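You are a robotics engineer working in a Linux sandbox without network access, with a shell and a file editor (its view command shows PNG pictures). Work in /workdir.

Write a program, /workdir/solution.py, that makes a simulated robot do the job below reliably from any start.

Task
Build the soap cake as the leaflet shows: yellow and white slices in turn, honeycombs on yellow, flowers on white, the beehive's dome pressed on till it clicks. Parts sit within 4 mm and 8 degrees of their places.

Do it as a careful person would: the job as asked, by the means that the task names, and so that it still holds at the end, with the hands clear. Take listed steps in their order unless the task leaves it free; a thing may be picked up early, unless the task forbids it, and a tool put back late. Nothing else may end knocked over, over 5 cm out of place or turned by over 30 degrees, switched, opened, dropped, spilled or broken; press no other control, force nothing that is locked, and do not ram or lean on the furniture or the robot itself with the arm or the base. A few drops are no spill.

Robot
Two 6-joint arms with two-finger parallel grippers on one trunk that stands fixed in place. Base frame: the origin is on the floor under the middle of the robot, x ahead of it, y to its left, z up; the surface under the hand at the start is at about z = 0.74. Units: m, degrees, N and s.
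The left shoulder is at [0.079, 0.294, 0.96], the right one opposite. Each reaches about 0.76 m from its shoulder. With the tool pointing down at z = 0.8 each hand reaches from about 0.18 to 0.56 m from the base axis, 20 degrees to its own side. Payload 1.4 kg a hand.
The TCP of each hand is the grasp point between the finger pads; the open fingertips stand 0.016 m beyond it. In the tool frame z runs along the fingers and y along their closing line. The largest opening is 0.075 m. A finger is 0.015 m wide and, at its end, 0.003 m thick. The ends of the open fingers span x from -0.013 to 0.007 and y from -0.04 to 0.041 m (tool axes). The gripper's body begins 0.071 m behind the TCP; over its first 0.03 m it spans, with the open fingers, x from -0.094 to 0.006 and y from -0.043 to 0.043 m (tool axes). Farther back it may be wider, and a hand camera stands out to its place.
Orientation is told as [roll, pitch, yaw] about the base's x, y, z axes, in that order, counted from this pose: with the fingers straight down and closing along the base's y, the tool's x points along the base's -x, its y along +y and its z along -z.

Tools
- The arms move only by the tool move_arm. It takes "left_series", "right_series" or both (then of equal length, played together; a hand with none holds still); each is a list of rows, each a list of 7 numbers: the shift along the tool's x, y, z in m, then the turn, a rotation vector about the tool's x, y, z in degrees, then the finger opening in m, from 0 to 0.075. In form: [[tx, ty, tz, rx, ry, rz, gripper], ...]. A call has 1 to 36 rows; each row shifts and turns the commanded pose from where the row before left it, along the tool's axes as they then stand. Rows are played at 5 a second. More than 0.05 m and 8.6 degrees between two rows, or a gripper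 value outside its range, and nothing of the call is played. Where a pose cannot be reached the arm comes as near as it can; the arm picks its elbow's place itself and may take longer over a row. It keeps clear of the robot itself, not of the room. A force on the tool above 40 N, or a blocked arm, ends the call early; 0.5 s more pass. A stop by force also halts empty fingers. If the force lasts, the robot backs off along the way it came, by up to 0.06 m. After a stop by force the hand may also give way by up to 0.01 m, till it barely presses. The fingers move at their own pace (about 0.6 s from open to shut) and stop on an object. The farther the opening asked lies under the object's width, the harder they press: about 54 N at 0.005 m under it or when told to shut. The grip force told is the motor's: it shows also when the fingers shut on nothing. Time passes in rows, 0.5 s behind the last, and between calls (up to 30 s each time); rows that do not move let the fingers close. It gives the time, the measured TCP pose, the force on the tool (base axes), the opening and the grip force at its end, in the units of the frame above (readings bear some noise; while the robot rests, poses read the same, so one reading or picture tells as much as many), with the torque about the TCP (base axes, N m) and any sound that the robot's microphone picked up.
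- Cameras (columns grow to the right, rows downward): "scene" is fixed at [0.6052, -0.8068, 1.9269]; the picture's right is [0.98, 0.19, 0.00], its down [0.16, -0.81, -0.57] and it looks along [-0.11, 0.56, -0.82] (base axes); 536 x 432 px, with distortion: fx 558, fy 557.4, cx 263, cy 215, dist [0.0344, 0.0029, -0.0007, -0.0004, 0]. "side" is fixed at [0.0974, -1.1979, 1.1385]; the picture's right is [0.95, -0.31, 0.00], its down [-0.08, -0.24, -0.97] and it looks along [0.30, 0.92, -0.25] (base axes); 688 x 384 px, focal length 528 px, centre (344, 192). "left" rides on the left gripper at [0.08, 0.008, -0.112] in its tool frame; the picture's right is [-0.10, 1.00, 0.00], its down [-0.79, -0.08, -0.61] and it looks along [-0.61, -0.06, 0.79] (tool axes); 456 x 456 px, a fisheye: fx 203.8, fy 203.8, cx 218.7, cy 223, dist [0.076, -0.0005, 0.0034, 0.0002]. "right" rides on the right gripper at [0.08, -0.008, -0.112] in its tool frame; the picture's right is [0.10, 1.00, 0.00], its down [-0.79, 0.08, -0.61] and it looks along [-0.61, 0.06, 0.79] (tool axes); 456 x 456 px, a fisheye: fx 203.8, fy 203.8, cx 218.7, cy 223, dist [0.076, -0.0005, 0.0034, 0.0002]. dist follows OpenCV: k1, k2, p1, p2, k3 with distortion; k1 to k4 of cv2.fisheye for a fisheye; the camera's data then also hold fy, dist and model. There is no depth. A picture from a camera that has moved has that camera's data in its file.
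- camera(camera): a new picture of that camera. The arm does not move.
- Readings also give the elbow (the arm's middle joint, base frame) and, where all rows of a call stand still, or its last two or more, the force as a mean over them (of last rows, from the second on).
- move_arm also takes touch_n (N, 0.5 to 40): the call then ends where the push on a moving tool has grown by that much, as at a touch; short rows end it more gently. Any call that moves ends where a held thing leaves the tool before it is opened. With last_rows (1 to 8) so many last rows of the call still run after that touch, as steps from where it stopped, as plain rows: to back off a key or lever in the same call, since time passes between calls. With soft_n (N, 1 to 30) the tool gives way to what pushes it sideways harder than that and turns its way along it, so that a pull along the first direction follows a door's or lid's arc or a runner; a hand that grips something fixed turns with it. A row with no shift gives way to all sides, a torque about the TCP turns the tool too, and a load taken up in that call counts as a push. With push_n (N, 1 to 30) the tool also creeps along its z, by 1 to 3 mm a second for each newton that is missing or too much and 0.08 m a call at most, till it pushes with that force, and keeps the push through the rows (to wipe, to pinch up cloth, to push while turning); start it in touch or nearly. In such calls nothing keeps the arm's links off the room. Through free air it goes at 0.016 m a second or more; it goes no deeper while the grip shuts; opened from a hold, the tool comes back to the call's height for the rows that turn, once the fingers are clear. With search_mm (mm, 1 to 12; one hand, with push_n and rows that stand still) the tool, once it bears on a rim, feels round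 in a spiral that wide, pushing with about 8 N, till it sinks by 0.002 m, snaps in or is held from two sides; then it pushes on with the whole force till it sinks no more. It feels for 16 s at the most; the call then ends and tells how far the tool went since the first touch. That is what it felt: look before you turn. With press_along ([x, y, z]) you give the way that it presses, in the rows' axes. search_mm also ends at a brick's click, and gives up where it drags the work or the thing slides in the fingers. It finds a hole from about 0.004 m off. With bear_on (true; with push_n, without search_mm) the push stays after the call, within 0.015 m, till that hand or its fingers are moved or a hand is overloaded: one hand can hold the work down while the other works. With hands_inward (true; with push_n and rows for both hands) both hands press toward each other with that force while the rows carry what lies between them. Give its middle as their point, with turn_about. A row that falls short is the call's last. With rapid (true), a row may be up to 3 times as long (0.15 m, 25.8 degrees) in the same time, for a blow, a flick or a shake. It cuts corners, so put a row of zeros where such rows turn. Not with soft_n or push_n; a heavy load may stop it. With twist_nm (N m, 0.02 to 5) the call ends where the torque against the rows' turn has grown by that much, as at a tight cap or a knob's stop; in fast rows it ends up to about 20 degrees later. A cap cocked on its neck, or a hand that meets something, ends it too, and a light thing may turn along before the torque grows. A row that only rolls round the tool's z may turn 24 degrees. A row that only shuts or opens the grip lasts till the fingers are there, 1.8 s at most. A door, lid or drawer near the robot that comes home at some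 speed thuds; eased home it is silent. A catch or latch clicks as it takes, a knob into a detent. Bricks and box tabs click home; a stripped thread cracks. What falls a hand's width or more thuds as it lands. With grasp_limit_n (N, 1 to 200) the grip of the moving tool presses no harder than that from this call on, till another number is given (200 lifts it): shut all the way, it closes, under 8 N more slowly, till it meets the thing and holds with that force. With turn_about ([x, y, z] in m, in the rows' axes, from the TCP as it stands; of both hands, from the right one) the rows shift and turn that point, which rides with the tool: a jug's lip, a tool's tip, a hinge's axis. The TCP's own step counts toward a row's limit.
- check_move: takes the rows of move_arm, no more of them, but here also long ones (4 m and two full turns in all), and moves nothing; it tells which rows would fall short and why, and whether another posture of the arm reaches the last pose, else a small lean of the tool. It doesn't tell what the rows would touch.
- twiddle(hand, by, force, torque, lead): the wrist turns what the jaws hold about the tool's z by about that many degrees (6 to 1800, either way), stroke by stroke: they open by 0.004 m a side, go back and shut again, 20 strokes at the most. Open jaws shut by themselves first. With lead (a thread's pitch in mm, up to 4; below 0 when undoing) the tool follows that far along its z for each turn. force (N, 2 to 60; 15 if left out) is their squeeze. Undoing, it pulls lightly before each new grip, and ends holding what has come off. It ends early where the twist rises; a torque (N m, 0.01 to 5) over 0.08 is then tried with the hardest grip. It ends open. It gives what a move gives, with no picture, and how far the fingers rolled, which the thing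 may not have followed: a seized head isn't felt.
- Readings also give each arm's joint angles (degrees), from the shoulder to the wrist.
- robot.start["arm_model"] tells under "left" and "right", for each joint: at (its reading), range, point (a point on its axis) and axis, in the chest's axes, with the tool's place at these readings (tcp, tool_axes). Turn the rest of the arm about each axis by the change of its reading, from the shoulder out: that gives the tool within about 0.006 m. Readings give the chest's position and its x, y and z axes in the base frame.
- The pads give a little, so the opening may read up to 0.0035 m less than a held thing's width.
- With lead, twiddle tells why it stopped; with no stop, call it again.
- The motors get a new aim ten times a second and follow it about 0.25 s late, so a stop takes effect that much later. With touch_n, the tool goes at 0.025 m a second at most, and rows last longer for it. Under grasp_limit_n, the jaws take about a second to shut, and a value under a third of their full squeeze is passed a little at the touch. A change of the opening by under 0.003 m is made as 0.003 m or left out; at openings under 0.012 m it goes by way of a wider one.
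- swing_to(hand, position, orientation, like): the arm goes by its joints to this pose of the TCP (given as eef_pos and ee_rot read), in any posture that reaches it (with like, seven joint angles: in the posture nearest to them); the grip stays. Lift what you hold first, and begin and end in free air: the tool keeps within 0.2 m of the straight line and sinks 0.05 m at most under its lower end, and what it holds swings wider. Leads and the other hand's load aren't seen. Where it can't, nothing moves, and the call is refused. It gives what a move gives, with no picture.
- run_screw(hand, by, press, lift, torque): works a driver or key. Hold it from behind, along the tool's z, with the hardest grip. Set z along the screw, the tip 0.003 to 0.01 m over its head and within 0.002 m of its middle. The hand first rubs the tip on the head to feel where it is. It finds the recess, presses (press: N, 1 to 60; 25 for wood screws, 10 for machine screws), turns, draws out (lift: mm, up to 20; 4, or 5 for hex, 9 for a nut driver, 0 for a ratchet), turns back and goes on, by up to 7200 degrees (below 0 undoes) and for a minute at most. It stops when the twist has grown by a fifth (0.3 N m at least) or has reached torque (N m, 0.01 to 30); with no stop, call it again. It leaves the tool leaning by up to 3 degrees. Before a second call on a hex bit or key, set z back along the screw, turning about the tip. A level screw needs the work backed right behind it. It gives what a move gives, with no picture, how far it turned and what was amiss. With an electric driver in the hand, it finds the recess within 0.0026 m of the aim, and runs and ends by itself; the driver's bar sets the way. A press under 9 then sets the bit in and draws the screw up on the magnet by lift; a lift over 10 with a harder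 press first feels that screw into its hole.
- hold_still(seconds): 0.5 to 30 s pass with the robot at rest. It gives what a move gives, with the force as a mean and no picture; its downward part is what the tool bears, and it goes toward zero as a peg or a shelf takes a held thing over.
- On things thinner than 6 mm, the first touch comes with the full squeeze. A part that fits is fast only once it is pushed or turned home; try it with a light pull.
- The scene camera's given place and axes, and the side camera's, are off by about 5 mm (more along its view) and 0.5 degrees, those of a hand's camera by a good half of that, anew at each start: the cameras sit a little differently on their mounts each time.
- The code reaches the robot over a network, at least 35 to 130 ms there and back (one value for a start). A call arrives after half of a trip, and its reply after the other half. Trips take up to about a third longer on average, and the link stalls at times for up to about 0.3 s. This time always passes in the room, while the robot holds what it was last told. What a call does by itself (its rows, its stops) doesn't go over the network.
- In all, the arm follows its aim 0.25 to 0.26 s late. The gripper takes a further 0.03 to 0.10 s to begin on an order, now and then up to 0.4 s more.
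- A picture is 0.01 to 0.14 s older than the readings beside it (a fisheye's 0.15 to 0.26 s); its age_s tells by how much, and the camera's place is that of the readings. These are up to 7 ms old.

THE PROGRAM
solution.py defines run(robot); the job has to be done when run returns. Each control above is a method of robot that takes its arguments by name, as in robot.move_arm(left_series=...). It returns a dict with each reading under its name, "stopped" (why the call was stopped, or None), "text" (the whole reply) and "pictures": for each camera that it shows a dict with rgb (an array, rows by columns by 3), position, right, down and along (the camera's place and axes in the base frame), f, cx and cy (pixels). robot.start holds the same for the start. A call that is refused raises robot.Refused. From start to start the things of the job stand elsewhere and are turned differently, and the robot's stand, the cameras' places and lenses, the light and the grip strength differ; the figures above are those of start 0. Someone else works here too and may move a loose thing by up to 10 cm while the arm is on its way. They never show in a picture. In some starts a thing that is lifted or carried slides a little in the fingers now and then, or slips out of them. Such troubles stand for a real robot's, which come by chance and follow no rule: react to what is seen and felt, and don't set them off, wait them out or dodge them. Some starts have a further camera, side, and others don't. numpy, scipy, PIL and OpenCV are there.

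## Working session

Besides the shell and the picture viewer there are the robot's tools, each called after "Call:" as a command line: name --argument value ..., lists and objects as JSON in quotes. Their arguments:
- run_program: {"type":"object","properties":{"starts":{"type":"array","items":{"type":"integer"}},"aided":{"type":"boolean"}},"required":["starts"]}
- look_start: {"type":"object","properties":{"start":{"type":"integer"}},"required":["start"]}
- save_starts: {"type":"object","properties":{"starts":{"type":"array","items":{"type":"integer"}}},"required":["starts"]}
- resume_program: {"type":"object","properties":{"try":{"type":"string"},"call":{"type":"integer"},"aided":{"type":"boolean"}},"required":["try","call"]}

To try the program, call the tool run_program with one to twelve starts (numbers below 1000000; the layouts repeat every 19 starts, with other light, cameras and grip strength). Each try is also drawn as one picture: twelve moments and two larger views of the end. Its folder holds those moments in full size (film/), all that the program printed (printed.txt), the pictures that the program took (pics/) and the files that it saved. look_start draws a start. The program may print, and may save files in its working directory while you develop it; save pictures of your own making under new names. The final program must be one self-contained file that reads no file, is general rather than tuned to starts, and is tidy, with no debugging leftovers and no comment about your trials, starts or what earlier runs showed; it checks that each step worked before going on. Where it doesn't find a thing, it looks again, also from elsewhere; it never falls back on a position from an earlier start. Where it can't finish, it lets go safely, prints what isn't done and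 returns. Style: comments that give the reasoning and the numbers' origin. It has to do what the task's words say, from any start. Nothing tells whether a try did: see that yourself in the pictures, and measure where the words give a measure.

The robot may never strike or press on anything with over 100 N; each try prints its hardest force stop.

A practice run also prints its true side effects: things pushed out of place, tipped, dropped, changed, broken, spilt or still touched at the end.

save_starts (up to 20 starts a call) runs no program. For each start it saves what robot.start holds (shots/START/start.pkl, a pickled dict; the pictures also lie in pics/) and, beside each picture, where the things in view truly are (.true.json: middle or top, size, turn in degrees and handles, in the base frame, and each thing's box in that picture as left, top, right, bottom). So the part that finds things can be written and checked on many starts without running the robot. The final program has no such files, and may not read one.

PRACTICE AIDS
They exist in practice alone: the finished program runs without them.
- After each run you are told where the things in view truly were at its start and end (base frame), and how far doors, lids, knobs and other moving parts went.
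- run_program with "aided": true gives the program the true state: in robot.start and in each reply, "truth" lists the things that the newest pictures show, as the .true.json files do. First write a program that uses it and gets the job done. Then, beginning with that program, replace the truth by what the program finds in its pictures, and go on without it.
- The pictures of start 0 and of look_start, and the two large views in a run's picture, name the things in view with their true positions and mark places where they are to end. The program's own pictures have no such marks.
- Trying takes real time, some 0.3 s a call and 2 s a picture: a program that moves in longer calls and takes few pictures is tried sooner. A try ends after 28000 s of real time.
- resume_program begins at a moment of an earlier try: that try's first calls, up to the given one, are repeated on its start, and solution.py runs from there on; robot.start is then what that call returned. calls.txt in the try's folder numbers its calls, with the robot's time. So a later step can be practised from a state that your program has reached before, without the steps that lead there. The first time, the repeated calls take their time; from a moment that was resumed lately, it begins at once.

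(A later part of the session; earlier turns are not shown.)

```bash
cd /workdir; cat src/23_kinds.py src/24_gripper.py src/25_holds.py src/30_view.py
```

```text
class Kind:
    """A kind of thing: how many there are, the turn (degrees) after which one looks the same,
    the outline and height (mm) of its top face, and that face's tint. A tint is the logarithm of
    red over green and of green over blue, less the same for the grey table."""

    def __init__(self, name, count, shape, period, rim, top, tint):
        self.name, self.count, self.shape, self.period = name, count, shape, period * DEG
        self.rim, self.top, self.tint = rim * MM, top * MM, np.array(tint)
        self.inner, self.outer = length(self.rim).min(), length(shape.points[:, :2]).max()

    def likeness(self, tints):
        """From 0 to 1. Glare bleaches a tint down to half; its hue stays within 4 degrees."""
        share = np.clip(tints @ self.tint / (self.tint @ self.tint), 0.55, 1.25)
        off = length(tints - share[..., None] * self.tint) / (0.02 + 0.05 * length(self.tint))
        return np.exp(-0.5 * off ** 2).astype(np.float32)


def traced(corners, count=36):
    """Points evenly along a polygon."""
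    corners = np.vstack([corners, corners[:1]])
    way = np.r_[0, np.cumsum(length(np.diff(corners, axis=0)))]
    at = (np.arange(count) + 0.5) / count * way[-1]
    return np.stack([np.interp(at, way, corners[:, axis]) for axis in (0, 1)], 1)


WEDGE = traced(SHAPES["slice"].corners[0][::2, :2] / MM)
HONEY = (0.33, 0.63)
PLATE = Kind("plate", 1, SHAPES["plate"], 45, circle(64) * 89, 19, (-0.02, -0.02))
YELLOW = Kind("yellow slice", 4, SHAPES["slice"], 360, WEDGE, 40.4, (0.18, 0.82))
WHITE = Kind("white slice", 4, SHAPES["slice"], 360, WEDGE, 40.4, (0.06, 0.12))
HIVE = Kind("hive base", 1, SHAPES["hive"], 0, circle(24) * 25, 60, HONEY)
BIG_RING = Kind("big ring", 1, SHAPES["big"], 0, circle(24) * 23, 14, HONEY)
SMALL_RING = Kind("small ring", 1, SHAPES["small"], 0, circle(24) * 18, 14, HONEY)
DOME = Kind("dome", 1, SHAPES["dome"], 0, circle(24) * 13.5, 11, HONEY)
COMB = Kind("honeycomb", 4, SHAPES["comb"], 60, circle(24) * 15.5, 13.5, (0.33, 0.38))
FLOWER = Kind("flower", 4, SHAPES["flower"], 45, circle(24) * 15, 13, (0.49, -0.09))
LEAFLET = Kind("leaflet", 1, SHAPES["leaflet"], 360, circle(24) * 10, 260, (0.03, 0.05))
PARTS = [YELLOW, WHITE, HIVE, BIG_RING, SMALL_RING, DOME, COMB, FLOWER]     # the leaflet's order


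# The gripper, in tool axes and mm: the task's figures, refined with pictures of the own fingers
# and of the other hand. Each cross-section of a finger is (z, x of its back edge, thickness).
FINGER = [(15.0, -4.4, 2.6), (5.0, -14.4, 4.2), (-12.0, -25.9, 7.0), (-40.0, -45.3, 18.7),
          (-52.0, -70.0, 24.0), (-60.0, -97.0, 26.0), (-71.0, -97.0, 26.0)]
FINGER_FRONT = 6.2


@functools.lru_cache(maxsize=None)
def finger_outline(opening):
    """The edges of both fingers that the own camera sees against what lies behind."""
    shape, near = Shape(), FINGER[:4]
    for side in (1, -1):
        corners = ([(back, 0, z) for z, back, _ in near[::-1]] + [(FINGER_FRONT, 0, near[0][0])]
                   + [(FINGER_FRONT, thick, z) for z, _, thick in near])
        corners = [(x, side * (opening / 2 + y), z) for x, y, z in corners]
        for start, end in zip(corners, corners[1:]):
            shape.line(start, end)
    return shape.done()


class Solid:
    """Blocks between pairs of like cross-sections, with points all along their edges."""

    def __init__(self, pairs):
        pairs = [np.array(pair, float) * MM for pair in pairs]
        self.blocks = Blocks.around([np.vstack(pair) for pair in pairs])
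        ends = [(np.vstack([one, other, one]),
                 np.vstack([np.roll(one, 1, 0), np.roll(other, 1, 0), other]))
                for one, other in pairs]
        self.skin = np.vstack([np.linspace(start, end, int(length(end - start) / (7 * MM)) + 2)
                               for starts, stops in ends for start, end in zip(starts, stops)])


def oblong(x_range, y_range, z):
    return [(x_range[i], y_range[j], z) for i, j in ((0, 0), (1, 0), (1, 1), (0, 1))]


@functools.lru_cache(maxsize=None)
def gripper(opening, with_camera=True):
    pairs = []
    for side in (1, -1):
        sections = [oblong((back, FINGER_FRONT), side * (opening / 2 + np.array([0, thick])), z)
                    for z, back, thick in FINGER]
        pairs += zip(sections, sections[1:])
    pairs.append([oblong((-95, 8), (-57, 57), z) for z in (-71, -100)])                 # rails
    pairs.append([oblong((-74, -14), (-30, 30), z) for z in (-100, -270)])              # wrist
    if with_camera:
        pairs.append([oblong((66, 104), (-26, 26), z) for z in (-99, -137)])            # camera
        pairs.append([oblong((-14, 70), (-12, 12), z) for z in (-110, -130)])           # its stalk
    return Solid(pairs)


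PINCH = np.array([0.5, 0, 10]) * MM     # where the axis of a held part crosses the pads


class Hold:
    """One way to hold a part: the tool's pose in the part's frame. The fingers close on a `width`
    about `middle` and reach down to `floor` (all mm). `cost` ranks it among the others."""

    def __init__(self, heading, tilt, width, floor, middle=0.0, cost=0.0):
        axes = tool_axes(heading * DEG, tilt * DEG)
        tip = np.array([[x, 0, FINGER[0][0] + 0.5] for x in (FINGER[0][1], FINGER_FRONT)]) * MM
        height = floor * MM - ((tip - PINCH) @ axes[2]).min()
        self.tool = pose([middle * MM, 0, height] - axes @ PINCH, axes)
        self.width, self.floor, self.cost = width * MM, floor * MM, cost


def holds(headings, *sizes, **more):
    return [Hold(heading, tilt, *sizes, **more)
            for heading in headings for tilt in range(-16, 65, 8)]


# Honeycombs are held by their flats, flowers by two pairs of petals, and slices by their two ends
# or, as that works from every side, by the peg. The fingertips stay 3 mm over what a part is on.
ANY_HEADING = range(0, 360, 15)
SLICE_HOLDS = (holds((90, 270), 55, 24, middle=-3.5) + holds((90, 270), 55, 31, -3.5, cost=0.3)
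               + holds(ANY_HEADING, 6.1, 43, cost=1.0))
HOLDS = {YELLOW: SLICE_HOLDS, WHITE: SLICE_HOLDS,
         HIVE: holds(ANY_HEADING, 54, 44) + holds(ANY_HEADING, 5.8, 68, cost=0.5),
         BIG_RING: holds(ANY_HEADING, 48, 3), SMALL_RING: holds(ANY_HEADING, 38, 3),
         DOME: holds(ANY_HEADING, 26.8, 3), COMB: holds(range(0, 360, 60), 29.6, 3),
         FLOWER: holds(np.arange(22.5, 360, 45), 30.5, 3)}


# ---------------------------------------------------------------------------------------------
# Pictures from the hand cameras
# ---------------------------------------------------------------------------------------------

class View:
    """One fisheye picture, with maps of its edges. It is used up before its hand moves on."""
    ZOOM = 2        # edges are looked up in an enlarged picture, to find them between pixels

    def __init__(self, picture, hand):
        self.rgb, self.hand = picture["rgb"], hand
        self.focal = np.array([picture["f"], picture["fy"]])
        self.centre = np.array([picture["cx"], picture["cy"]])
        self.bulge = np.r_[picture["dist"][3::-1], 1.0]
        image = self.rgb.astype(np.float32) / 255
        self.colour = cv2.GaussianBlur(image, (0, 0), 0.8)
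        # The lens leaves the corners black; their border is no edge of any thing.
        lit = cv2.GaussianBlur(image.max(2), (0, 0), 1.0) > 0.035
        spans = cv2.convexHull(np.argwhere(lit)[:, ::-1].astype(np.int32))
        self.lit = cv2.erode(cv2.fillConvexPoly(np.zeros(lit.shape, np.uint8), spans, 1),
                             np.ones((11, 11), np.uint8), borderValue=0)
        large = cv2.resize(image, None, fx=self.ZOOM, fy=self.ZOOM, interpolation=cv2.INTER_CUBIC)
        large = cv2.GaussianBlur(large, (0, 0), 0.6 * self.ZOOM)
        across = cv2.Sobel(large, cv2.CV_32F, 1, 0, scale=self.ZOOM / 8)
        down = cv2.Sobel(large, cv2.CV_32F, 0, 1, scale=self.ZOOM / 8)
        gold = (large[..., 0] - large[..., 2]) / (large.sum(2) + 0.1)
        gold = cv2.GaussianBlur(gold, (0, 0), self.ZOOM) - cv2.blur(gold, (31, 31))
        self.maps = np.dstack([(across * across).sum(2), (across * down).sum(2),
                               (down * down).sum(2), gold])
        # Most of a picture is bare table, so the median slope is the camera's grain.
        slopes = np.sqrt(self.maps[::4, ::4, 0] + self.maps[::4, ::4, 2])
        self.grain = max(2.0 * np.median(slopes[self.lit[::2, ::2] > 0]), 0.008)

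    def tints(self):
        """Each pixel's tint. The table, which is grey and fills most of the view, is the zero."""
        tints = -np.diff(np.log(self.colour + 0.01), axis=2)
        grid = np.mgrid[0.2:0.66:0.01, -0.5:0.5:0.01, TABLE:1].reshape(3, -1).T
        pixels = self.project(grid)
        samples = self.look_up(tints, pixels)
        grey = (self.shows(pixels) & (pixels[:, 1] < 200) & (length(samples) < 0.15)
                & (self.look_up(self.colour, pixels)[:, 1] > 0.2))
        if grey.sum() > 100:
            self.hand.grey = np.median(samples[grey], 0)
        return tints - self.hand.grey

    @property
    def frame(self):
        return self.hand.camera

    @property
    def eye(self):
        return self.frame[:3, 3]

    def project(self, points):
        local = (points - self.eye) @ self.frame[:3, :3]
        off_axis = length(local[..., :2]) + 1e-12
        angle = np.arctan2(off_axis, local[..., 2])
        radius = angle * np.polyval(self.bulge, angle ** 2)
        return local[..., :2] * (radius / off_axis)[..., None] * self.focal + self.centre

    def sight(self, pixels):
        plane = (pixels - self.centre) / self.focal
        radius = length(plane) + 1e-12
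        angle = radius
        for _ in range(10):
            angle = radius / np.polyval(self.bulge, angle ** 2)
        local = np.concatenate([plane * (np.sin(angle) / radius)[..., None],
                                np.cos(angle)[..., None]], -1)
        return local @ self.frame[:3, :3].T

    def on_level(self, pixels, height):
        sight = self.sight(pixels)
        return self.eye + sight * ((height - self.eye[2]) / np.minimum(sight[..., 2:], -1e-6))

    def shows(self, pixels):
        return self.look_up(self.lit, pixels, cv2.INTER_NEAREST) > 0

    @staticmethod
    def look_up(image, pixels, method=cv2.INTER_LINEAR):
        grid = pixels.astype(np.float32).reshape(len(pixels), -1, 2)
        values = cv2.remap(image, grid, None, method)
        return values.reshape(pixels.shape[:-1] + image.shape[2:])

    def strength(self, pixels, normals, ridge):
        """How clear an edge with this normal (or a gold ridge) is at each pixel; 1 is faint."""
        xx, xy, yy, gold = np.moveaxis(self.look_up(self.maps, (pixels + 0.5) * self.ZOOM - 0.5),
                                       -1, 0)
        nx, ny = normals.astype(np.float32).T[..., None]
        across = np.maximum(xx * nx * nx + 2 * xy * nx * ny + yy * ny * ny, 0)
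        step = np.sqrt(across) - 0.7 * np.sqrt(np.maximum(xx + yy - across, 0))
        return np.maximum(np.where(ridge[:, None], gold / 0.025, step / self.grain), 0)


class Outline:
    """The edge samples of a shape that a view should show."""
    WORTH = 10      # the errors of one edge's samples go together: so many count as independent
    BLUR = 0.25     # pixels, the error of such a sample

    def __init__(self, view, shape, frame, others=None):
        self.view, self.shape = view, shape
        eye = carry(inverse(frame), view.eye)
        toward = unit(eye - shape.points)
        facing = np.stack([(toward * shape.left).sum(1), (toward * shape.right).sum(1)])
        count = (facing > 0).sum(0)
        keep = np.where(shape.need == 0, count == 1, count >= shape.need)
        keep &= (shape.need == 0) | (facing.max(0) > 0.12)      # not on a face seen edge-on
        self.take(np.flatnonzero(keep), frame)
        self.whole = self.weights.sum()
        keep = view.shows(self.pixels) if len(self.index) else np.zeros(0, bool)
        if shape.blocks is not None:
            hidden = shape.blocks.hide(eye, self.points, 0.3 * MM)
            keep &= ~(hidden & (self.own[:, None] != np.arange(hidden.shape[1]))).any(1)
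        if others is not None:
            keep &= ~others.hide(view.eye, carry(frame, self.points), 1.2 * MM).any(1)
        self.take(self.index[keep], frame)
        self.size = self.weights.sum()      # length in pixels

    def take(self, index, frame):
        self.index, self.points = index, self.shape.points[index]
        self.ridge, self.own = self.shape.ridge[index], self.shape.own[index]
        self.place(frame)

    def place(self, frame):
        self.world = carry(frame, self.points)
        self.pixels = self.view.project(self.world)
        steps = self.view.project(self.world + self.shape.steps[self.index] @ frame[:3, :3].T)
        steps -= self.pixels
        self.weights = np.minimum(length(steps), 4.0)
        self.normals = unit(steps[:, ::-1] * [-1, 1])

    def scores(self, shifts):
        """Share of the outline that meets an edge, for each shift in the picture."""
        some = slice(None, None, 1 + len(self.index) // 200)
        strength = self.view.strength(self.pixels[some, None] + shifts, self.normals[some],
                                      self.ridge[some])
        return self.weights[some] @ (strength / (1 + strength)) / self.weights[some].sum()

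    def gaps(self, reach):
        """Distance (pixels) from each sample to the likeliest edge, and how clear that is."""
        steps = np.arange(-np.ceil(2.5 * reach + 1), np.ceil(2.5 * reach + 1) + 0.1, 0.5)
        strength = self.view.strength(
            self.pixels[:, None] + self.normals[:, None] * steps[:, None], self.normals, self.ridge)
        before, here, after = strength[:, :-2], strength[:, 1:-1], strength[:, 2:]
        clear = ((here > before) & (here >= after)) * here ** 2 / (1 + here ** 2)
        best = (clear * np.exp(-0.5 * (steps[1:-1] / reach) ** 2)).argmax(1)
        pick = np.arange(len(best)), best
        bend = np.minimum(before[pick] - 2 * here[pick] + after[pick], -1e-6)
        between = np.clip(0.25 * (before[pick] - after[pick]) / bend, -0.25, 0.25)
        return steps[best + 1] + between, clear[pick]

    def rates(self, origin):
        """Pixels that each sample moves along its normal for a twist at the origin."""
        moved = self.view.project(self.world[:, None] + np.eye(3) * 1e-5) - self.pixels[:, None]
        slope = (moved * self.normals[:, None]).sum(-1) / 1e-5
        return np.hstack([np.cross(self.world - origin, slope), slope])


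class Fit:
    """Lays a shape over a picture, starting from a pose with a known doubt (6 x 6 covariance).
    Gives the twist to the best pose, what the picture tells about it, and a score from 0 to 1."""

    def __init__(self, view, shape, frame, doubt, others=None, period=2 * np.pi):
        self.view, self.shape, self.start, self.others = view, shape, frame, others
        self.doubt = doubt + np.diag([0.2 * DEG] * 3 + [0.2 * MM] * 3) ** 2
        self.twist, self.score, self.size, self.share = np.zeros(6), 0.0, 0.0, 0.0
        self.frame, self.oddness = frame, 0.0
        outline = Outline(view, shape, frame, others)
        if outline.size > 20:
            self.search(outline, period)
            self.refine()

    def search(self, outline, period):
        """Tries all shifts in the picture, and turns about the vertical, within the doubt."""
        view, middle = self.view, outline.world.mean(0)
        rates = (view.project(middle + np.eye(3) * 1e-5) - view.project(middle)).T / 1e-5
        rates = rates @ lever(middle - self.start[:3, 3])[3:]
        spread = rates @ self.doubt @ rates.T + 0.5 * np.eye(2)
        reach = np.minimum(np.ceil(3.5 * np.sqrt(np.diag(spread))), 22)
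        shifts = np.stack(np.meshgrid(*(np.arange(-r, r + 1) for r in reach)), -1).reshape(-1, 2)
        oddness = (shifts @ np.linalg.inv(spread) * shifts).sum(1)
        shifts, oddness = shifts[oddness < 14], oddness[oddness < 14]
        yaw_doubt = np.sqrt(self.doubt[2, 2])
        yaw_step = min(9 * DEG, 6 / np.ptp(outline.pixels, axis=0).max())   # 3 pixels at the rim
        count = int(min(3 * yaw_doubt, period / 2) / yaw_step + 0.4)
        best = -1.0
        for yaw in np.arange(-count, count + 1) * yaw_step:
            twist = np.r_[0, 0, yaw, 0, 0, 0]
            turned = outline if yaw == 0 else Outline(view, self.shape, nudged(self.start, twist),
                                                      self.others)
            if turned.size < 20:
                continue
            scores = turned.scores(shifts) - 0.006 * (oddness + (yaw / yaw_doubt) ** 2)
            if scores.max() > best:
                best = scores.max()
                self.twist = twist + self.doubt @ rates.T @ np.linalg.solve(
                    spread - 0.4 * np.eye(2), shifts[scores.argmax()])

    def paint(self, kind):
        """How well the inside of the outline has the kind's tint."""
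        middle = self.outline.pixels.mean(0)
        inside = middle + (self.outline.pixels - middle) * np.array([0.45, 0.8])[:, None, None]
        return kind.likeness(self.view.look_up(self.view.tints, inside)).mean()

    def refine(self):
        prior = np.linalg.inv(self.doubt)
        for step, reach in enumerate((2.0, 1.5, 1.2, 1.0, 0.8, 0.8, 0.8)):
            self.frame = nudged(self.start, self.twist)
            if step in (0, 3):
                outline = Outline(self.view, self.shape, self.frame, self.others)
                if outline.size < 20:
                    return
            outline.place(self.frame)
            gaps, clear = outline.gaps(reach)
            weights = outline.weights * clear / (1 + (gaps / (0.6 * reach)) ** 2) ** 2
            # Long outlines have more independent stretches, about as the root of their length.
            weights *= outline.WORTH / outline.BLUR ** 2 / np.sqrt(150 * outline.size)
            rates = outline.rates(self.frame[:3, 3])
            self.information = rates.T * weights @ rates
            self.pull = rates.T @ (weights * gaps) + self.information @ self.twist
            self.twist = np.linalg.solve(self.information + prior, self.pull)
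        self.frame, self.outline = nudged(self.start, self.twist), outline
        self.size, self.share = outline.size, outline.size / outline.whole
        self.score = outline.weights @ (clear * np.exp(-gaps ** 2)) / outline.weights.sum()
        self.oddness = self.twist @ prior @ self.twist
```

```bash
cd /workdir; cat src/35_topmap.py src/40_belief.py src/50_hand.py
```

```text
class TopMap:
    """A picture redrawn as a map of one level above the table. A top face on that level has its
    true outline there, wherever it lies, so that it can be looked for by sliding that outline."""
    STEP = 2 * MM

    def __init__(self, view, level, middle, screens):
        # Only steep sights are of use, and the table reaches about 0.6 m to each side of the plate.
        self.view, self.screens = view, screens
        reach = 1.6 * (view.eye[2] - level)
        xs = np.arange(max(view.eye[0] - reach, 0.12), min(view.eye[0] + reach, 0.88), self.STEP)
        ys = np.arange(view.eye[1] - reach, view.eye[1] + reach, self.STEP)
        self.points = np.stack(np.meshgrid(xs, ys, [level], indexing="ij"), -1)[:, :, 0]
        pixels = view.project(self.points)
        colour = view.look_up(view.colour, pixels)
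        self.usable = (view.shows(pixels) & (length(self.points - view.eye) < 1.2 * reach)
                       & (np.abs(self.points[..., 1] - middle) < 0.62))
        self.tints = view.look_up(view.tints, pixels)
        along_x, along_y = (cv2.Sobel(colour, cv2.CV_32F, 1 - axis, axis, scale=1 / 8)
                            for axis in (1, 0))
        self.edges = []
        for x, y in circle(16)[:8].astype(np.float32):
            step = length(along_x * x + along_y * y) - 0.7 * length(along_y * x - along_x * y)
            step = np.maximum(cv2.dilate(step, np.ones((2, 2), np.uint8)), 0) / view.grain
            self.edges.append(np.pad(step / (1 + step) * self.usable, 60))
        self.edges = np.array(self.edges)

    def likely_places(self, kind, most=6):
        """Middles and yaws of the top faces that match best in tint and outline."""
        likeness = kind.likeness(self.tints)
        if kind is HIVE:    # its top hardly stands out from its side, but its side is tall
            for depth in (0.03, 0.055):
                pixels = self.view.project(self.points - UP * depth)
                likeness *= kind.likeness(self.view.look_up(self.view.tints, pixels))
        likeness = cv2.GaussianBlur(likeness, (0, 0), 0.4 * kind.inner / self.STEP)
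        rows, columns = np.nonzero(self.usable & ((likeness > 0.3) | (kind is PLATE)))
        if not len(rows):
            return
        yaws = np.arange(0, 360, 10) * DEG if kind.period > np.pi else [0.0]
        shares = np.zeros((len(yaws), len(rows)), np.float32)
        start = np.ravel_multi_index((0, rows + 60, columns + 60), self.edges.shape)
        for share, yaw in zip(shares, yaws):
            rim = kind.rim @ turn(UP * yaw)[:2, :2].T
            run = np.roll(rim, -1, 0) - np.roll(rim, 1, 0)
            normals = np.round(np.arctan2(-run[:, 0], run[:, 1]) / (np.pi / 8)).astype(int) % 8
            offsets = np.c_[normals, np.round(rim / self.STEP).astype(int)] @ self.edges.strides
            for offset in offsets // self.edges.itemsize:
                share += self.edges.take(start + offset) / len(rim)
        scores = shares.max(0) * (1 if kind is PLATE else likeness[rows, columns] ** 0.25)
        if kind is HIVE:
            scores = likeness[rows, columns]
        points = self.points[rows, columns]
        while most and scores.max() > 0.3:
            best = scores.argmax()
            scores[length(points - points[best]) < 0.9 * kind.inner] = 0
            inside = points[best] + 8 * MM * unit(points[best] - self.view.eye)
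            if not self.screens.hide(self.view.eye, inside[None], MM).any():
                most -= 1
                yield points[best], yaws[shares[:, best].argmax()]


# ---------------------------------------------------------------------------------------------
# What is believed about the arms and the things: one Kalman filter over all of them
# ---------------------------------------------------------------------------------------------

class Belief:
    """The joint covariance. Each member owns a slot of it and takes its own corrections."""

    def __init__(self):
        self.covariance, self.members = np.zeros((0, 0)), []

    def add(self, member, doubt):
        member.slot = slice(len(self.covariance), len(self.covariance) + len(doubt))
        self.covariance = block_diag(self.covariance, doubt)
        self.members.append(member)

    def rates(self, member, own):
        """Rates over the whole state, from those over one member's slot."""
        result = np.zeros((len(own), len(self.covariance)))
        result[:, member.slot] = own
        return result

    def doubt(self, rates):
        return rates @ self.covariance @ rates.T

    def restate(self, member, rates, noise):
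        """The member's errors become these sums of the present errors, and some noise."""
        self.covariance[member.slot] = rates @ self.covariance
        self.covariance[:, member.slot] = self.covariance @ rates.T
        self.covariance[member.slot, member.slot] += noise

    def loosen(self, member, noise):
        self.covariance[member.slot, member.slot] += noise

    def fuse(self, rates, information, pull):
        """Takes in a measurement given as its information and information times its value."""
        cross = self.covariance @ rates.T
        gain = cross @ np.linalg.inv(np.eye(len(rates)) + information @ rates @ cross)
        self.covariance -= gain @ information @ cross.T
        self.covariance = (self.covariance + self.covariance.T) / 2
        step = gain @ pull
        for member in self.members:
            member.correct(step[member.slot])

    def insist(self, rates, gaps, deviations):
        """Takes in that these sums of errors equal the gaps."""
        weights = np.ones(len(rates)) / np.square(deviations)
        self.fuse(rates, np.diag(weights), weights * gaps)


class Linkage:
    """Where an arm truly is, given its readings. Each joint is off by a fixed angle, by giving
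    under its load, by play toward the side it last came from, and by a rest that changes as it
    turns. The arm's base and the camera on the hand are off by a twist each."""
    JOINTS, REST, BASE, MOUNT = slice(0, 24), slice(18, 24), slice(24, 30), slice(30, 36)
    REST_SIZE = 0.12 * DEG      # what stays unexplained when many pictures of the plate are fitted

    def __init__(self, belief, start, side):
        self.belief, self.side = belief, side
        model, picture = start["arm_model"][side], start["pictures"][side]
        chest = pose(start["chest position"], squared(start["chest axes"]))
        self.told_base = chest @ pose([*model["point"][0][:2], 0])
        told_tool = pose(start[side + "_eef_pos"], chest[:3, :3] @ squared(model["tool_axes"]))
        self.told_mount = inverse(told_tool) @ self.told_camera(picture)
        self.figures, self.came_from = np.zeros(36), np.zeros(6)
        self.angles = backward(inverse(self.told_base) @ told_tool)
        # The task gives 2 to 6 degrees for the whole arm, and 3 mm and 0.3 degrees for the camera.
        joints = np.r_[[2.0] * 6, 0, 0.2, 0.3, 0.8, 0.8, 0, [0.1] * 6, [0.12] * 6] * DEG
        belief.add(self, block_diag(np.diag(joints ** 2), spread(0.6, 3), spread(0.4, 3)))
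        self.refresh()

    @staticmethod
    def told_camera(picture):
        return pose(picture["position"], squared([picture[k] for k in ("right", "down", "along")]))

    def joint_rates(self, angles):
        loads = weight_torques(*forward(angles))
        return np.hstack([np.eye(6), np.diag(loads), np.diag(self.came_from), np.eye(6)])

    def refresh(self):
        joint_rates = self.joint_rates(self.angles)
        tool, points, axes = forward(self.angles + joint_rates @ self.figures[self.JOINTS])
        self.base = nudged(self.told_base, self.figures[self.BASE])
        self.mount = nudged(self.told_mount, self.figures[self.MOUNT])
        self.tool = self.base @ tool
        self.camera = self.tool @ self.mount
        twists = twist_axes(self.base[:3, :3]) @ joint_twists(points, axes, tool[:3, 3])
        self.own_rates = np.hstack([twists @ joint_rates,
                                    lever(self.tool[:3, 3] - self.base[:3, 3]), np.zeros((6, 6))])

    def correct(self, step):
        self.figures += step
        self.refresh()

    def take_reading(self, told_tool):
        angles = backward(inverse(self.told_base) @ told_tool)
        moved, self.angles = angles - self.angles, angles
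        self.came_from = np.clip(self.came_from + moved / (0.15 * DEG), -1, 1)
        kept = np.ones(36)
        kept[self.REST] = np.exp(-np.abs(moved) / (15 * DEG)
                                 - 0.05 * np.minimum(np.abs(moved) / (0.3 * DEG), 1))
        self.figures *= kept
        self.belief.restate(self, self.belief.rates(self, np.diag(kept)),
                            np.diag((1 - kept ** 2) * self.REST_SIZE ** 2))
        self.refresh()

    def tool_rates(self, at):
        """Twist of a point that rides on the tool, for each error of the state."""
        return self.belief.rates(self, lever(at - self.tool[:3, 3]) @ self.own_rates)

    def camera_rates(self, at):
        mount = np.zeros((6, 36))
        mount[:, self.MOUNT] = lever(at - self.camera[:3, 3]) @ twist_axes(self.tool[:3, :3])
        return self.tool_rates(at) + self.belief.rates(self, mount)

    def told_for(self, tool):
        """The pose that the robot will read when the tool truly has this pose."""
        true = angles = backward(inverse(self.base) @ tool)
        for _ in range(2):
            angles = true - self.joint_rates(angles) @ self.figures[self.JOINTS]
        return self.told_base @ forward(angles)[0]

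    def slack(self, tools):
        """Least angle that any joint has left to its stop; below zero out of reach."""
        angles = backward(inverse(self.base) @ tools) - self.figures[:6]
        # Near the stretched arm the elbow hardly moves the hand: 20 degrees are its last 8 mm.
        low = JOINT_LOW + [0, 0, 20 * DEG, 0, 0, 0]
        return np.minimum(angles - low, JOINT_HIGH - angles).min(-1)


class Thing:
    """A thing of the job. While a hand holds it, its pose is kept in the tool's frame."""

    def __init__(self, belief, kind, frame, doubt):
        self.belief, self.kind, self.local, self.holder = belief, kind, frame, None
        self.trust = 0      # pictures that showed it again, less those that should have
        self.seen = None    # the last view that showed it
        self.seated = False
        belief.add(self, doubt)

    @property
    def frame(self):
        return self.local if self.holder is None else self.holder.tool @ self.local

    @property
    def position(self):
        return self.frame[:3, 3]

    def correct(self, step):
        self.local = nudged(self.local, step)

    def rates(self):
        if self.holder is None:
            return self.belief.rates(self, np.eye(6))
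        return (self.belief.rates(self, twist_axes(self.holder.tool[:3, :3]))
                + self.holder.tool_rates(self.position))

    def loosen(self, noise):
        """It may have moved by itself, by this much (in base axes)."""
        axes = twist_axes(np.eye(3) if self.holder is None else self.holder.tool[:3, :3])
        self.belief.loosen(self, axes.T @ noise @ axes)

    def pass_to(self, holder, noise):
        """From now on it rides with this hand (None: it stands), give or take the noise."""
        frame, rates = self.frame, self.rates()
        if holder is not None:
            rates = twist_axes(holder.tool[:3, :3].T) @ (rates - holder.tool_rates(self.position))
            frame = inverse(holder.tool) @ frame
        self.local, self.holder = frame, holder
        self.belief.restate(self, rates, noise)


class Swell:
    """The share by which a kind of thing looks larger than its shape, and so nearer than it is.
    Without it, many like pictures of one thing would make a wrong distance seem certain."""

    def __init__(self, belief, kind):
        self.share = 0.0
        belief.add(self, np.eye(1) * (0.15 * MM / kind.inner) ** 2)

    def correct(self, step):
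        self.share += step[0]


# ---------------------------------------------------------------------------------------------
# Moving one hand. All poses here are true ones; the linkage turns them into commands.
# ---------------------------------------------------------------------------------------------

class Setback(Exception):
    """A step did not work out."""


class Jam(Setback):
    """The load can't get to its seat as it is held."""


def eased(strides):
    """Shares of a way that is so many full strides long, with two shorter ones at each end."""
    count = int(strides) + 3 if strides > 1 else 1 + int(3 * strides)
    steps = np.minimum(np.minimum(np.arange(count), np.arange(count)[::-1]) + 1, 3)
    return np.cumsum(steps) / steps.sum()


def straight(start, end, pace=30 * MM):
    """Poses along a straight line, at most `pace` and 7 degrees apart."""
    twist = twist_between(start, end)
    strides = max(length(twist[3:]) / pace, length(twist[:3]) / (7 * DEG))
    return [nudged(start, twist * share) for share in eased(strides)]


class Hand(Linkage):
    # N m per radian: the joints' lag behind their command against the force read, when pressing.
    STIFFNESS = np.array([300, 330, 250, 20, 14, 8])

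    def __init__(self, belief, robot, side):
        super().__init__(belief, robot.start, side)
        self.robot, self.sign = robot, 1 if side == "left" else -1
        self.opening, self.load, self.hold = OPEN, None, None
        self.command, self.lead = None, np.zeros(3)
        self.grey = np.zeros(2, np.float32)     # the tint that its camera gives to the table
        self.take_reply(robot.start)

    def take_reply(self, reply):
        rotation = Rotation.from_euler("xyz", reply[self.side + "_ee_rot"], degrees=True)
        self.take_reading(pose(reply[self.side + "_eef_pos"], rotation.as_matrix() @ DOWN))
        self.width, self.reply = reply[self.side + "_width"], reply

    def restart(self):
        """Rows count from the last command, which isn't told; a swing on the spot sets it."""
        self.command, self.lead = self.told_for(self.tool), np.zeros(3)
        rotation = Rotation.from_matrix(self.command[:3, :3] @ DOWN)
        with contextlib.suppress(self.robot.Refused):
            self.take_reply(self.robot.swing_to(
                hand=self.side, position=self.command[:3, 3].tolist(),
                orientation=rotation.as_euler("xyz", degrees=True).tolist(),
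                like=self.reply[self.side + "_joint angles"]))

    def play(self, commands, rest=2, **options):
        """One row for each command. The joints need two more rows to come to rest."""
        rows = []
        for goal in commands:
            last = self.command
            twist = twist_between(last, goal)
            count = int(max(length(twist[3:]) / (49 * MM), length(twist[:3]) / (8.5 * DEG))) + 1
            for part in range(count):
                command = nudged(last, twist * (part + 1) / count)
                step = twist_between(np.eye(4), inverse(self.command) @ command)
                rows.append([*step[3:].tolist(), *(step[:3] / DEG).tolist(), self.opening])
                self.command = command
        rows += [[0, 0, 0, 0, 0, 0, self.opening]] * rest
        for first in range(0, len(rows), 36):
            self.take_reply(self.robot.move_arm(**{self.side + "_series": rows[first:first + 36]},
                                                **options))
            if self.reply["stopped"]:
                reason = self.reply["stopped"]
                self.restart()
                raise Setback(f"the {self.side} arm stopped: {reason}")

    def follow(self, way):
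        self.lead = np.zeros(3)
        self.play([self.told_for(tool) for tool in way])

    def miss(self, target):
        """The shift that is missing to a tool pose, at the foot of the load or at the fingers."""
        point = PINCH if self.load is None else self.load.local[:3, 3]
        return carry(target, point) - carry(self.tool, point)

    def approach(self, target, learn, pace=15 * MM):
        """Friction keeps the joints some mm behind their command, and by much the same as long as
        the hand keeps going down. So the command leads; a share of each miss is added to that."""
        self.play(straight(self.command, shifted(self.told_for(target), self.lead), pace))
        miss = self.miss(target)
        self.lead = np.clip(self.lead + np.clip(miss, -6 * MM, 6 * MM) * learn, -14 * MM, 14 * MM)
        return miss

    def push_down(self, force):
        """Each joint is asked beyond its reading by its share of a force straight down at the load.
        A command that only lay deeper would bend the soft wrist and push sideways, too."""
        tool, points, axes = forward(self.angles)
        torques = -force * joint_twists(points, axes, carry(tool, self.load.local[:3, 3]))[5]
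        command = self.told_base @ forward(self.angles + torques / self.STIFFNESS)[0]
        self.play(straight(self.command, command, 4 * MM), rest=3)

    def rise(self, height):
        self.play(straight(self.command, self.told_for(self.within_reach(raised(self.tool, height)))))

    def set_fingers(self, opening):
        self.opening = opening
        self.play([], rest=4)

    def grips(self):
        """Is the opening that of the hold? The pads give by up to 3.5 mm."""
        return max(self.hold.width - 5 * MM, MM) < self.width < self.hold.width + 3 * MM

    def swing(self, start, end):
        """Poses from start to end by the joints, which is always in reach, on an even slope."""
        first, last = (backward(inverse(self.base) @ tool) for tool in (start, end))
        twists = [twist_between(*(forward(first + (last - first) * (share + ahead))[0]
                                  for ahead in (0, 0.1))) for share in (0, 0.45, 0.9)]
        strides = 10 * max(max(length(twist[3:]) / (42 * MM), length(twist[:3]) / (7.5 * DEG))
                           for twist in twists)
        way = []
        for share in eased(strides):
            tool = self.base @ forward(first + (last - first) * share)[0]
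            level = raised(tool, start[2, 3] + (end - start)[2, 3] * share - tool[2, 3])
            way.append(self.within_reach(level))
        return way

    def within_reach(self, tool):
        """The pose, drawn toward the shoulder as far as the elbow needs it."""
        inward = unit((self.base - tool)[:3, 3] * [1, 1, 0])
        while backward(inverse(self.base) @ tool)[2] - self.figures[2] < JOINT_LOW[2] + 13 * DEG:
            tool = shifted(tool, inward * 2 * MM)
        return tool

    def azimuth(self, point):
        return np.arctan2(*(point - self.base[:3, 3])[1::-1])

    def drawn_in(self, azimuth):
        """A pose high over the near part of the table."""
        return self.base @ pose([*polar(0.27, azimuth), 0.02], tool_axes(azimuth, 0))

    def photograph(self):
        picture = self.robot.camera(camera=self.side)["pictures"][self.side]
        self.take_reading(self.told_camera(picture) @ inverse(self.told_mount))
        return View(picture, self)
```

```bash
cd /workdir; cat src/60_scene.py src/70_plan.py
```

```text
# ---------------------------------------------------------------------------------------------
# Following things in pictures
# ---------------------------------------------------------------------------------------------

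def box(x_range, y_range, top):
    return prism(list(itertools.product(x_range, y_range)), 0.6, top)


class Scene:
    GOOD = 0.5      # right fits score 0.55 to 0.95, fits to the wrong edges mostly under 0.4
    SHOVE = spread([4, 4, 8], [4, 4, 3])        # how far a standing thing may get by a touch
    SLIDE = spread(5, [1.5, 1.5, 4])            # a held thing slides mainly downward

    def __init__(self, robot):
        self.belief, self.things, self.mats = Belief(), [], np.zeros((0, 3))
        self.hands = [Hand(self.belief, robot, side) for side in ("left", "right")]
        self.swells = {kind: Swell(self.belief, kind) for kind in [PLATE] + PARTS}

    def of_kind(self, kind):
        return [thing for thing in self.things if thing.kind is kind]

    @property
    def middle(self):
        """The table and all that is on it are laid out about the leaflet and the plate."""
        marks = self.of_kind(LEAFLET) + self.of_kind(PLATE)
        return marks[0].position[1] if marks else 0.0

    def solids(self, but):
        return [thing.kind.shape.blocks.placed(thing.frame)
                for thing in self.things if thing is not but]

    def screens(self, hand, but=None):
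        """All that can hide something from this hand's camera."""
        return Blocks.joined(self.solids(but) + [
            gripper(round(other.width / MM), other is not hand).blocks.placed(other.tool)
            for other in self.hands])

    def obstacles(self, but=None):
        """The things, the table, the robot's stand and the two walls (measured in pictures)."""
        return Blocks.joined(self.solids(but) + [Blocks.around([
            box((0, 1), (-1, 1), TABLE - MM), box((-0.2, 0.16), (-0.6, 0.6), 0.895),
            box((0.91, 1), (-1, 1), 1.5), box((0, 1), (self.middle + 0.64, 1), 1.5)])])

    def accept(self, fit, rates):
        """Blur and shading shift an edge by a part of a pixel, and alike in every picture. That
        bounds what one fit can tell, most of all about distance, which it takes from size."""
        sight = fit.frame[:3, 3] - fit.view.eye
        pixel, span = length(sight) / fit.view.focal[0], np.ptp(fit.outline.pixels, axis=0).max()
        bias = block_diag(np.eye(3) * (0.4 / span) ** 2,
                          np.eye(3) * (0.15 * pixel) ** 2
                          + np.outer(sight, sight) * (0.3 / span) ** 2)
        damping = np.linalg.inv(np.eye(6) + fit.information @ bias)
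        self.belief.fuse(rates, damping @ fit.information, damping @ fit.pull)

    def match_fingers(self, view):
        """The fingers show where the camera sits on the hand."""
        hand = view.hand
        rates = hand.tool_rates(hand.tool[:3, 3]) - hand.camera_rates(hand.tool[:3, 3])
        fit = Fit(view, finger_outline(round(hand.width / MM, 1)), hand.tool,
                  self.belief.doubt(rates))
        if fit.score > 0.65:
            self.accept(fit, rates)

    def fit(self, view, thing, more=0.0):
        """Fits a thing where it is expected, with some more doubt if asked; changes nothing."""
        swell, toward = self.swells[thing.kind], view.eye - thing.position
        rates = (thing.rates() - view.hand.camera_rates(thing.position)
                 + self.belief.rates(swell, np.r_[0, 0, 0, toward][:, None]))
        fit = Fit(view, thing.kind.shape, shifted(thing.frame, toward * swell.share),
                  self.belief.doubt(rates) + more, self.screens(view.hand, thing), thing.kind.period)
        fit.rates = rates
        return fit

    def follow(self, view, thing):
        """Corrects the belief by a thing's outline; if that isn't there, looks a little around."""
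        fit = self.fit(view, thing)
        if fit.share < 0.3:
            return
        if thing.holder or fit.score < 0.6 or fit.oddness > 20:
            more = self.SLIDE if thing.holder else self.SHOVE
            wide = self.fit(view, thing, more)
            margin = 0.15 if thing.seated else -0.02 if fit.oddness > 20 else 0.07
            if wide.share > 0.4 and wide.score > max(fit.score + margin, 0.6):
                thing.loosen(more)
                fit = wide
        if fit.score > self.GOOD and fit.oddness < 30:
            self.accept(fit, fit.rates)
            thing.trust, thing.seen = min(thing.trust + 1, 4), view
        elif thing.holder:
            self.regain(view, thing, fit.score)
        elif fit.share > 0.6:
            gone = fit.score < 0.3 and (thing.kind is PLATE or fit.paint(thing.kind) < 0.15)
            thing.trust -= 5 if gone else not thing.seated

    def regain(self, view, thing, score):
        """A knock swings a held thing about the line between the pads, maybe far."""
        before, choices = thing.local, []
        for angle in np.r_[-40:0:8, 8:41:8] * DEG:
            thing.local = pose(PINCH, turn([0, angle, 0])) @ pose(-PINCH) @ before
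            choices.append((self.fit(view, thing, self.SLIDE), thing.local))
        fit, thing.local = max(choices, key=lambda choice: choice[0].score)
        if fit.share > 0.5 and fit.score > max(score + 0.15, 0.6):
            thing.loosen(self.SLIDE)
            self.accept(fit, fit.rates)
            thing.seen = view
        else:
            thing.local = before

    def ground(self, view, thing):
        """Takes in that a loose thing which doesn't lean stands on the table or on a mat."""
        around = view.project(thing.position + np.c_[circle(16), np.zeros(16)]
                              * (thing.kind.outer + 4 * MM))
        tints = view.look_up(view.tints, around)[view.shows(around)]
        green, grey = (tints[:, 0] < -0.15).any(), (length(tints) < 0.1).any()
        height = thing.position[2] - TABLE
        gap = MAT * (height > MAT / 2 if green == grey else green) - height
        if lean_of(thing.frame) < 3.5 * DEG and abs(gap) < (1.5 if green == grey else 4) * MM:
            level = flat_pose(thing.position + UP * gap, yaw_of(thing.frame))
            self.belief.insist(thing.rates()[[0, 1, 5]], twist_between(thing.frame, level)[[0, 1, 5]],
                               [0.3 * DEG, 0.3 * DEG, 0.2 * MM])

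    def study(self, view):
        """Follows the known things in a picture, and looks for those that are lacking."""
        if view.hand.load is None:
            self.match_fingers(view)
        for thing in sorted(self.things, key=lambda thing: (thing.kind is not PLATE, -thing.trust,
                                                            length(thing.position - view.eye))):
            if length(thing.position - view.eye) < 0.42 and thing.kind is not LEAFLET:
                self.follow(view, thing)
        self.things = [thing for thing in self.things if thing.trust >= 0 or thing.holder]
        if not self.of_kind(PLATE):
            self.discover(view, [PLATE])
        if self.of_kind(PLATE) and not self.of_kind(LEAFLET):
            self.discover_leaflet(view)
        if self.of_kind(LEAFLET) and self.lacking():
            self.discover(view, self.lacking())
            self.note_mats(view)

    def lacking(self):
        return [kind for kind in PARTS
                if sum(thing.trust > 0 for thing in self.of_kind(kind)) < kind.count]

    def note_mats(self, view):
        """Green places under the camera. A part is not put down across a mat's edge."""
        grid = np.mgrid[-0.2:0.2:0.01, -0.2:0.2:0.01, 0:1].reshape(3, -1).T
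        grid += [*view.eye[:2].round(2), TABLE + MAT]
        pixels = view.project(grid)
        green = view.shows(pixels) & (view.look_up(view.tints, pixels)[:, 0] < -0.15)
        self.mats = np.unique(np.vstack([self.mats, grid[green]]).round(3), axis=0)

    def discover_leaflet(self, view):
        """It stands somewhere behind the plate. It matters as an obstacle, and because its
        drawings of the parts must not be taken for parts."""
        foot, screens = self.of_kind(PLATE)[0].position, self.screens(view.hand)
        starts = [flat_pose(foot + [x, y, 0]) for x in np.arange(0.16, 0.31, 0.035)
                  for y in np.arange(-0.07, 0.08, 0.035)]
        outline = Outline(view, LEAFLET.shape, starts[len(starts) // 2], screens)
        if (outline.points[:, 2] < 0.01).sum() < 110 or length(foot - view.eye) > 0.4:
            return      # less than two thirds of its lower edge are in clear view
        fit = max((Fit(view, LEAFLET.shape, start, spread([0.3, 1, 2], [10, 10, 2]), screens)
                   for start in starts), key=lambda fit: fit.score)
        if fit.score > self.GOOD:
            thing = Thing(self.belief, LEAFLET, fit.start, spread(20, 100))
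            fit.information, fit.pull = np.eye(6) * 1e6, fit.twist * 1e6
            self.accept(fit, thing.rates() - view.hand.camera_rates(thing.position))
            self.things.append(thing)

    def discover(self, view, kinds):
        screens, maps, found = self.screens(view.hand), {}, []
        for kind in kinds:
            level = TABLE + MAT / 2 + round(kind.top / (20 * MM)) * 20 * MM - 3 * MM
            if level not in maps:
                maps[level] = TopMap(view, level, self.middle, screens)
            for top, yaw in maps[level].likely_places(kind):
                sight = (top - view.eye) / (top - view.eye)[2]
                foot = top + sight * (TABLE + MAT / 2 + kind.top - level) - UP * kind.top
                # Its height under the camera is in doubt, and with it its place along the sight.
                height = self.belief.doubt(view.hand.camera_rates(foot))[5, 5] + (3 * MM) ** 2
                doubt = spread([4, 4, {0: 0.1, 360: 8}.get(round(kind.period / DEG), 60)],
                               np.array([1, 1, 0]) * (6 if kind in (PLATE, HIVE) else 2.5))
                doubt[3:, 3:] += np.outer(sight, sight) * height
                fit = Fit(view, kind.shape, flat_pose(foot, yaw), doubt, screens, kind.period)
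                if fit.score > self.GOOD + 0.05 and fit.share > (0.4 if kind is PLATE else 0.7):
                    paint = 1.0 if kind is PLATE else fit.paint(kind)
                    if paint > 0.4:
                        found.append((fit.score * paint ** 0.3, fit, kind))
        for _, fit, kind in sorted(found, key=lambda entry: -entry[0]):
            if all(length((thing.position - fit.frame[:3, 3])[:2])
                   > 0.8 * (thing.kind.inner + kind.inner) for thing in self.things):
                # The plate lies flat on the table; the others may lie on a mat or its edge.
                flat = kind is PLATE
                thing = Thing(self.belief, kind, fit.start, spread(
                    [0.02, 0.02, 60] if flat else [5, 5, 60], [50, 50, 9 if flat else 3]))
                self.accept(fit, thing.rates() - view.hand.camera_rates(thing.position))
                if flat:
                    self.belief.insist(thing.rates()[5:], [TABLE - thing.position[2]], 0.1 * MM)
                    thing.local = flat_pose(thing.position,
                                            wrapped(yaw_of(thing.frame), kind.period))
                self.things.append(thing)


# ---------------------------------------------------------------------------------------------
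# Planning: which hand takes a part how, where it is put down in between, and on which way
# ---------------------------------------------------------------------------------------------

class Seat:
    """A place for a part: a pose on another seat's part, or with no base on the table. On the way
    down the part passes gates: at each height (mm) it must be within that play (mm) of its line."""

    def __init__(self, kind, base, local, gates=((0, 5),)):
        self.kind, self.base, self.local, self.part = kind, base, local, None
        self.gates = np.array(gates) * MM

    @property
    def frame(self):
        return self.local if self.base is None else self.base.part.frame @ self.local

    def spins(self):
        """Turns about its axis after which the part sits just as well."""
        step = 30 * DEG if self.base is None else self.kind.period or 15 * DEG
        return [flat_pose((0, 0, 0), yaw) for yaw in np.arange(0, 6.28, step)]

    def misfit(self, thing):
        """How far off a thing is, as a share of the 4 mm and 8 degrees that the task allows."""
        off = inverse(self.frame) @ thing.frame
        yaw = wrapped(yaw_of(off), self.kind.period) if self.kind.period else 0.0
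        return max(length(off[:3, 3]) / (4 * MM), np.hypot(yaw, lean_of(off)) / (8 * DEG))

    def take(self, thing):
        """A seated part stands flat on its base; on a peg it has 0.4 mm of play, between the
        plate's ribs 1 mm."""
        base, self.part, thing.seated = self.base.part, thing, True
        rates = thing.rates() - lever(thing.position - base.position) @ base.rates()
        spin = yaw_of(inverse(self.frame) @ thing.frame)
        gaps = twist_between(thing.frame, self.frame @ flat_pose((0, 0, 0), spin))
        play = (1.5 if self.kind in (YELLOW, WHITE) else 0.4) * MM
        thing.belief.insist(rates, gaps, [0.5 * DEG, 0.5 * DEG, 9, play, play, 0.3 * MM])


def free_spots(scene, kind, count=8):
    """Bare places on the table that both hands reach with ease."""
    grid = np.mgrid[0.24:0.5:0.02, -0.3:0.3:0.02, TABLE:1].reshape(3, -1).T
    reach = np.max([length((grid - hand.base[:3, 3])[:, :2]) for hand in scene.hands], 0)
    solids, spots = Blocks.joined(scene.solids(None)), []
    for spot in grid[np.argsort(reach - 0.5 * grid[:, 0])]:
        if (len(spots) < count and all(length(spot - other) > 0.039 for other in spots)
                and length(scene.mats - spot).min(initial=1) > kind.outer + 15 * MM
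                and solids.clearance(spot[None] + 0.012 * UP, 0.1) > kind.outer + 22 * MM):
            spots.append(spot)
    return [Seat(kind, None, flat_pose(spot)) for spot in spots]


def spare(width, at_pick):
    """Opening that leaves room for errors: 6 mm a side to take a part, 4 mm to leave it."""
    return min(max(width + (12 if at_pick else 8) * MM, 18 * MM), OPEN)


class Plan:
    """The cheapest way of a thing to one of the seats, in up to three carries. A carry needs one
    hold that works at both its ends. Collisions are slow to test, so only the best way is tested,
    till one is found that stands. Gives its cost, and hand, hold and end of its first carry."""
    CARRY = 4.0     # cost of a carry; 1 is about 35 degrees of tilt or a joint 12 degrees from its stop

    def __init__(self, scene, thing, seats):
        self.obstacles, self.thing = scene.obstacles(thing), thing
        self.ends = [(seat, spin) for seat in seats + free_spots(scene, thing.kind)
                     for spin in seat.spins()]
        self.frames = np.array([thing.frame] + [seat.frame @ spin for seat, spin in self.ends])
        self.final = np.array([False] + [seat in seats for seat, _ in self.ends])
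        self.options = list(itertools.product(scene.hands, HOLDS[thing.kind]))
        self.costs = np.hstack([self.posture_costs(hand, HOLDS[thing.kind]) for hand in scene.hands])
        if thing.holder:
            self.options.append((thing.holder, thing.holder.hold))
            self.costs = np.hstack([self.costs,
                                    self.posture_costs(thing.holder, [thing.holder.hold])])
            self.costs[0, :-1], self.costs[0, -1] = np.inf, 0
        tested = {(0, len(self.options) - 1)} if thing.holder else set()
        while True:
            self.cost, way = self.cheapest()
            untested = [step for step in way if step not in tested]
            if not untested:
                break
            tested.add(untested[0])
            self.costs[untested[0]] += self.crowding(*untested[0])
        if way:
            self.hand, self.hold = self.options[way[0][1]]
            self.seat, self.spin = self.ends[way[1][0] - 1]

    def posture_costs(self, hand, holds):
        tools = self.frames[:, None] @ np.array([hold.tool for hold in holds])
        slack = hand.slack(tools) / DEG
        tilt = (np.pi - lean_of(tools)) / DEG
        # A tilted hand's camera sees flatly, and so judges badly how far out a peg is.
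        costs = ((tilt / 35) ** 2 + self.final[:, None] * (tilt / 26) ** 4
                 + np.maximum(24 - slack, 0) / 12 + [hold.cost for hold in holds])
        return np.where(slack > 1, costs, np.inf)

    def cheapest(self):
        to_go = np.where(self.final, 0, np.inf)
        for _ in range(3):
            onward = self.costs[1:] + to_go[1:, None]
            totals = self.costs + onward.min(0) + self.CARRY
            to_go = np.where(self.final, 0, totals.min(1))
        way, place = [], 0
        while to_go[0] < np.inf and not self.final[place]:
            option = totals[place].argmin()
            way.append((place, option))
            place = onward[:, option].argmin() + 1
            way.append((place, option))
        return to_go[0], way

    def crowding(self, place, option):
        """No hold that touches anything; a cost for one that comes within 8 mm of a neighbour."""
        hold, frame = self.options[option][1], self.frames[place]
        body = gripper(round(spare(hold.width, not self.final[place]) / MM))
        if self.obstacles.gap_to(body, frame @ hold.tool) < 1.5 * MM:
            return np.inf
        gap = self.obstacles.gap_to(body, raised(frame @ hold.tool, 5 * MM))
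        return max(8 - gap / MM, 0) ** 2 / 8


def route(scene, hand, goal):
    """Poses that take a hand straight up, across at the lowest free height, and straight down."""
    obstacles, start = scene.obstacles(hand.load), hand.tool
    body = gripper(round(max(hand.width, hand.opening) / MM))

    def free(way, room):
        return all(obstacles.gap_to(body, tool) > room and (
            hand.load is None or obstacles.gap_to(hand.load.kind.shape, tool @ hand.load.local) > room)
                   for one, other in zip(way, way[1:]) for tool in straight(one, other, 40 * MM))

    inner = [hand.drawn_in(hand.azimuth(tool[:3, 3])) for tool in (start, goal)]
    for room, stops in itertools.product((14 * MM, 5 * MM), ([], inner[:1], inner[1:], inner)):
        for height in np.arange(min(start[2, 3], goal[2, 3]), 1.0, 15 * MM):
            tops = [hand.within_reach(raised(tool, max(height - tool[2, 3], 0)))
                    for tool in (start, *stops, goal)]
            across = [tool for ends in zip(tops, tops[1:]) for tool in hand.swing(*ends)]
            if free(tops[:1] + across, room):
                return straight(start, tops[0]) + across + straight(tops[-1], goal)
    raise Setback("there is no free way")
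```

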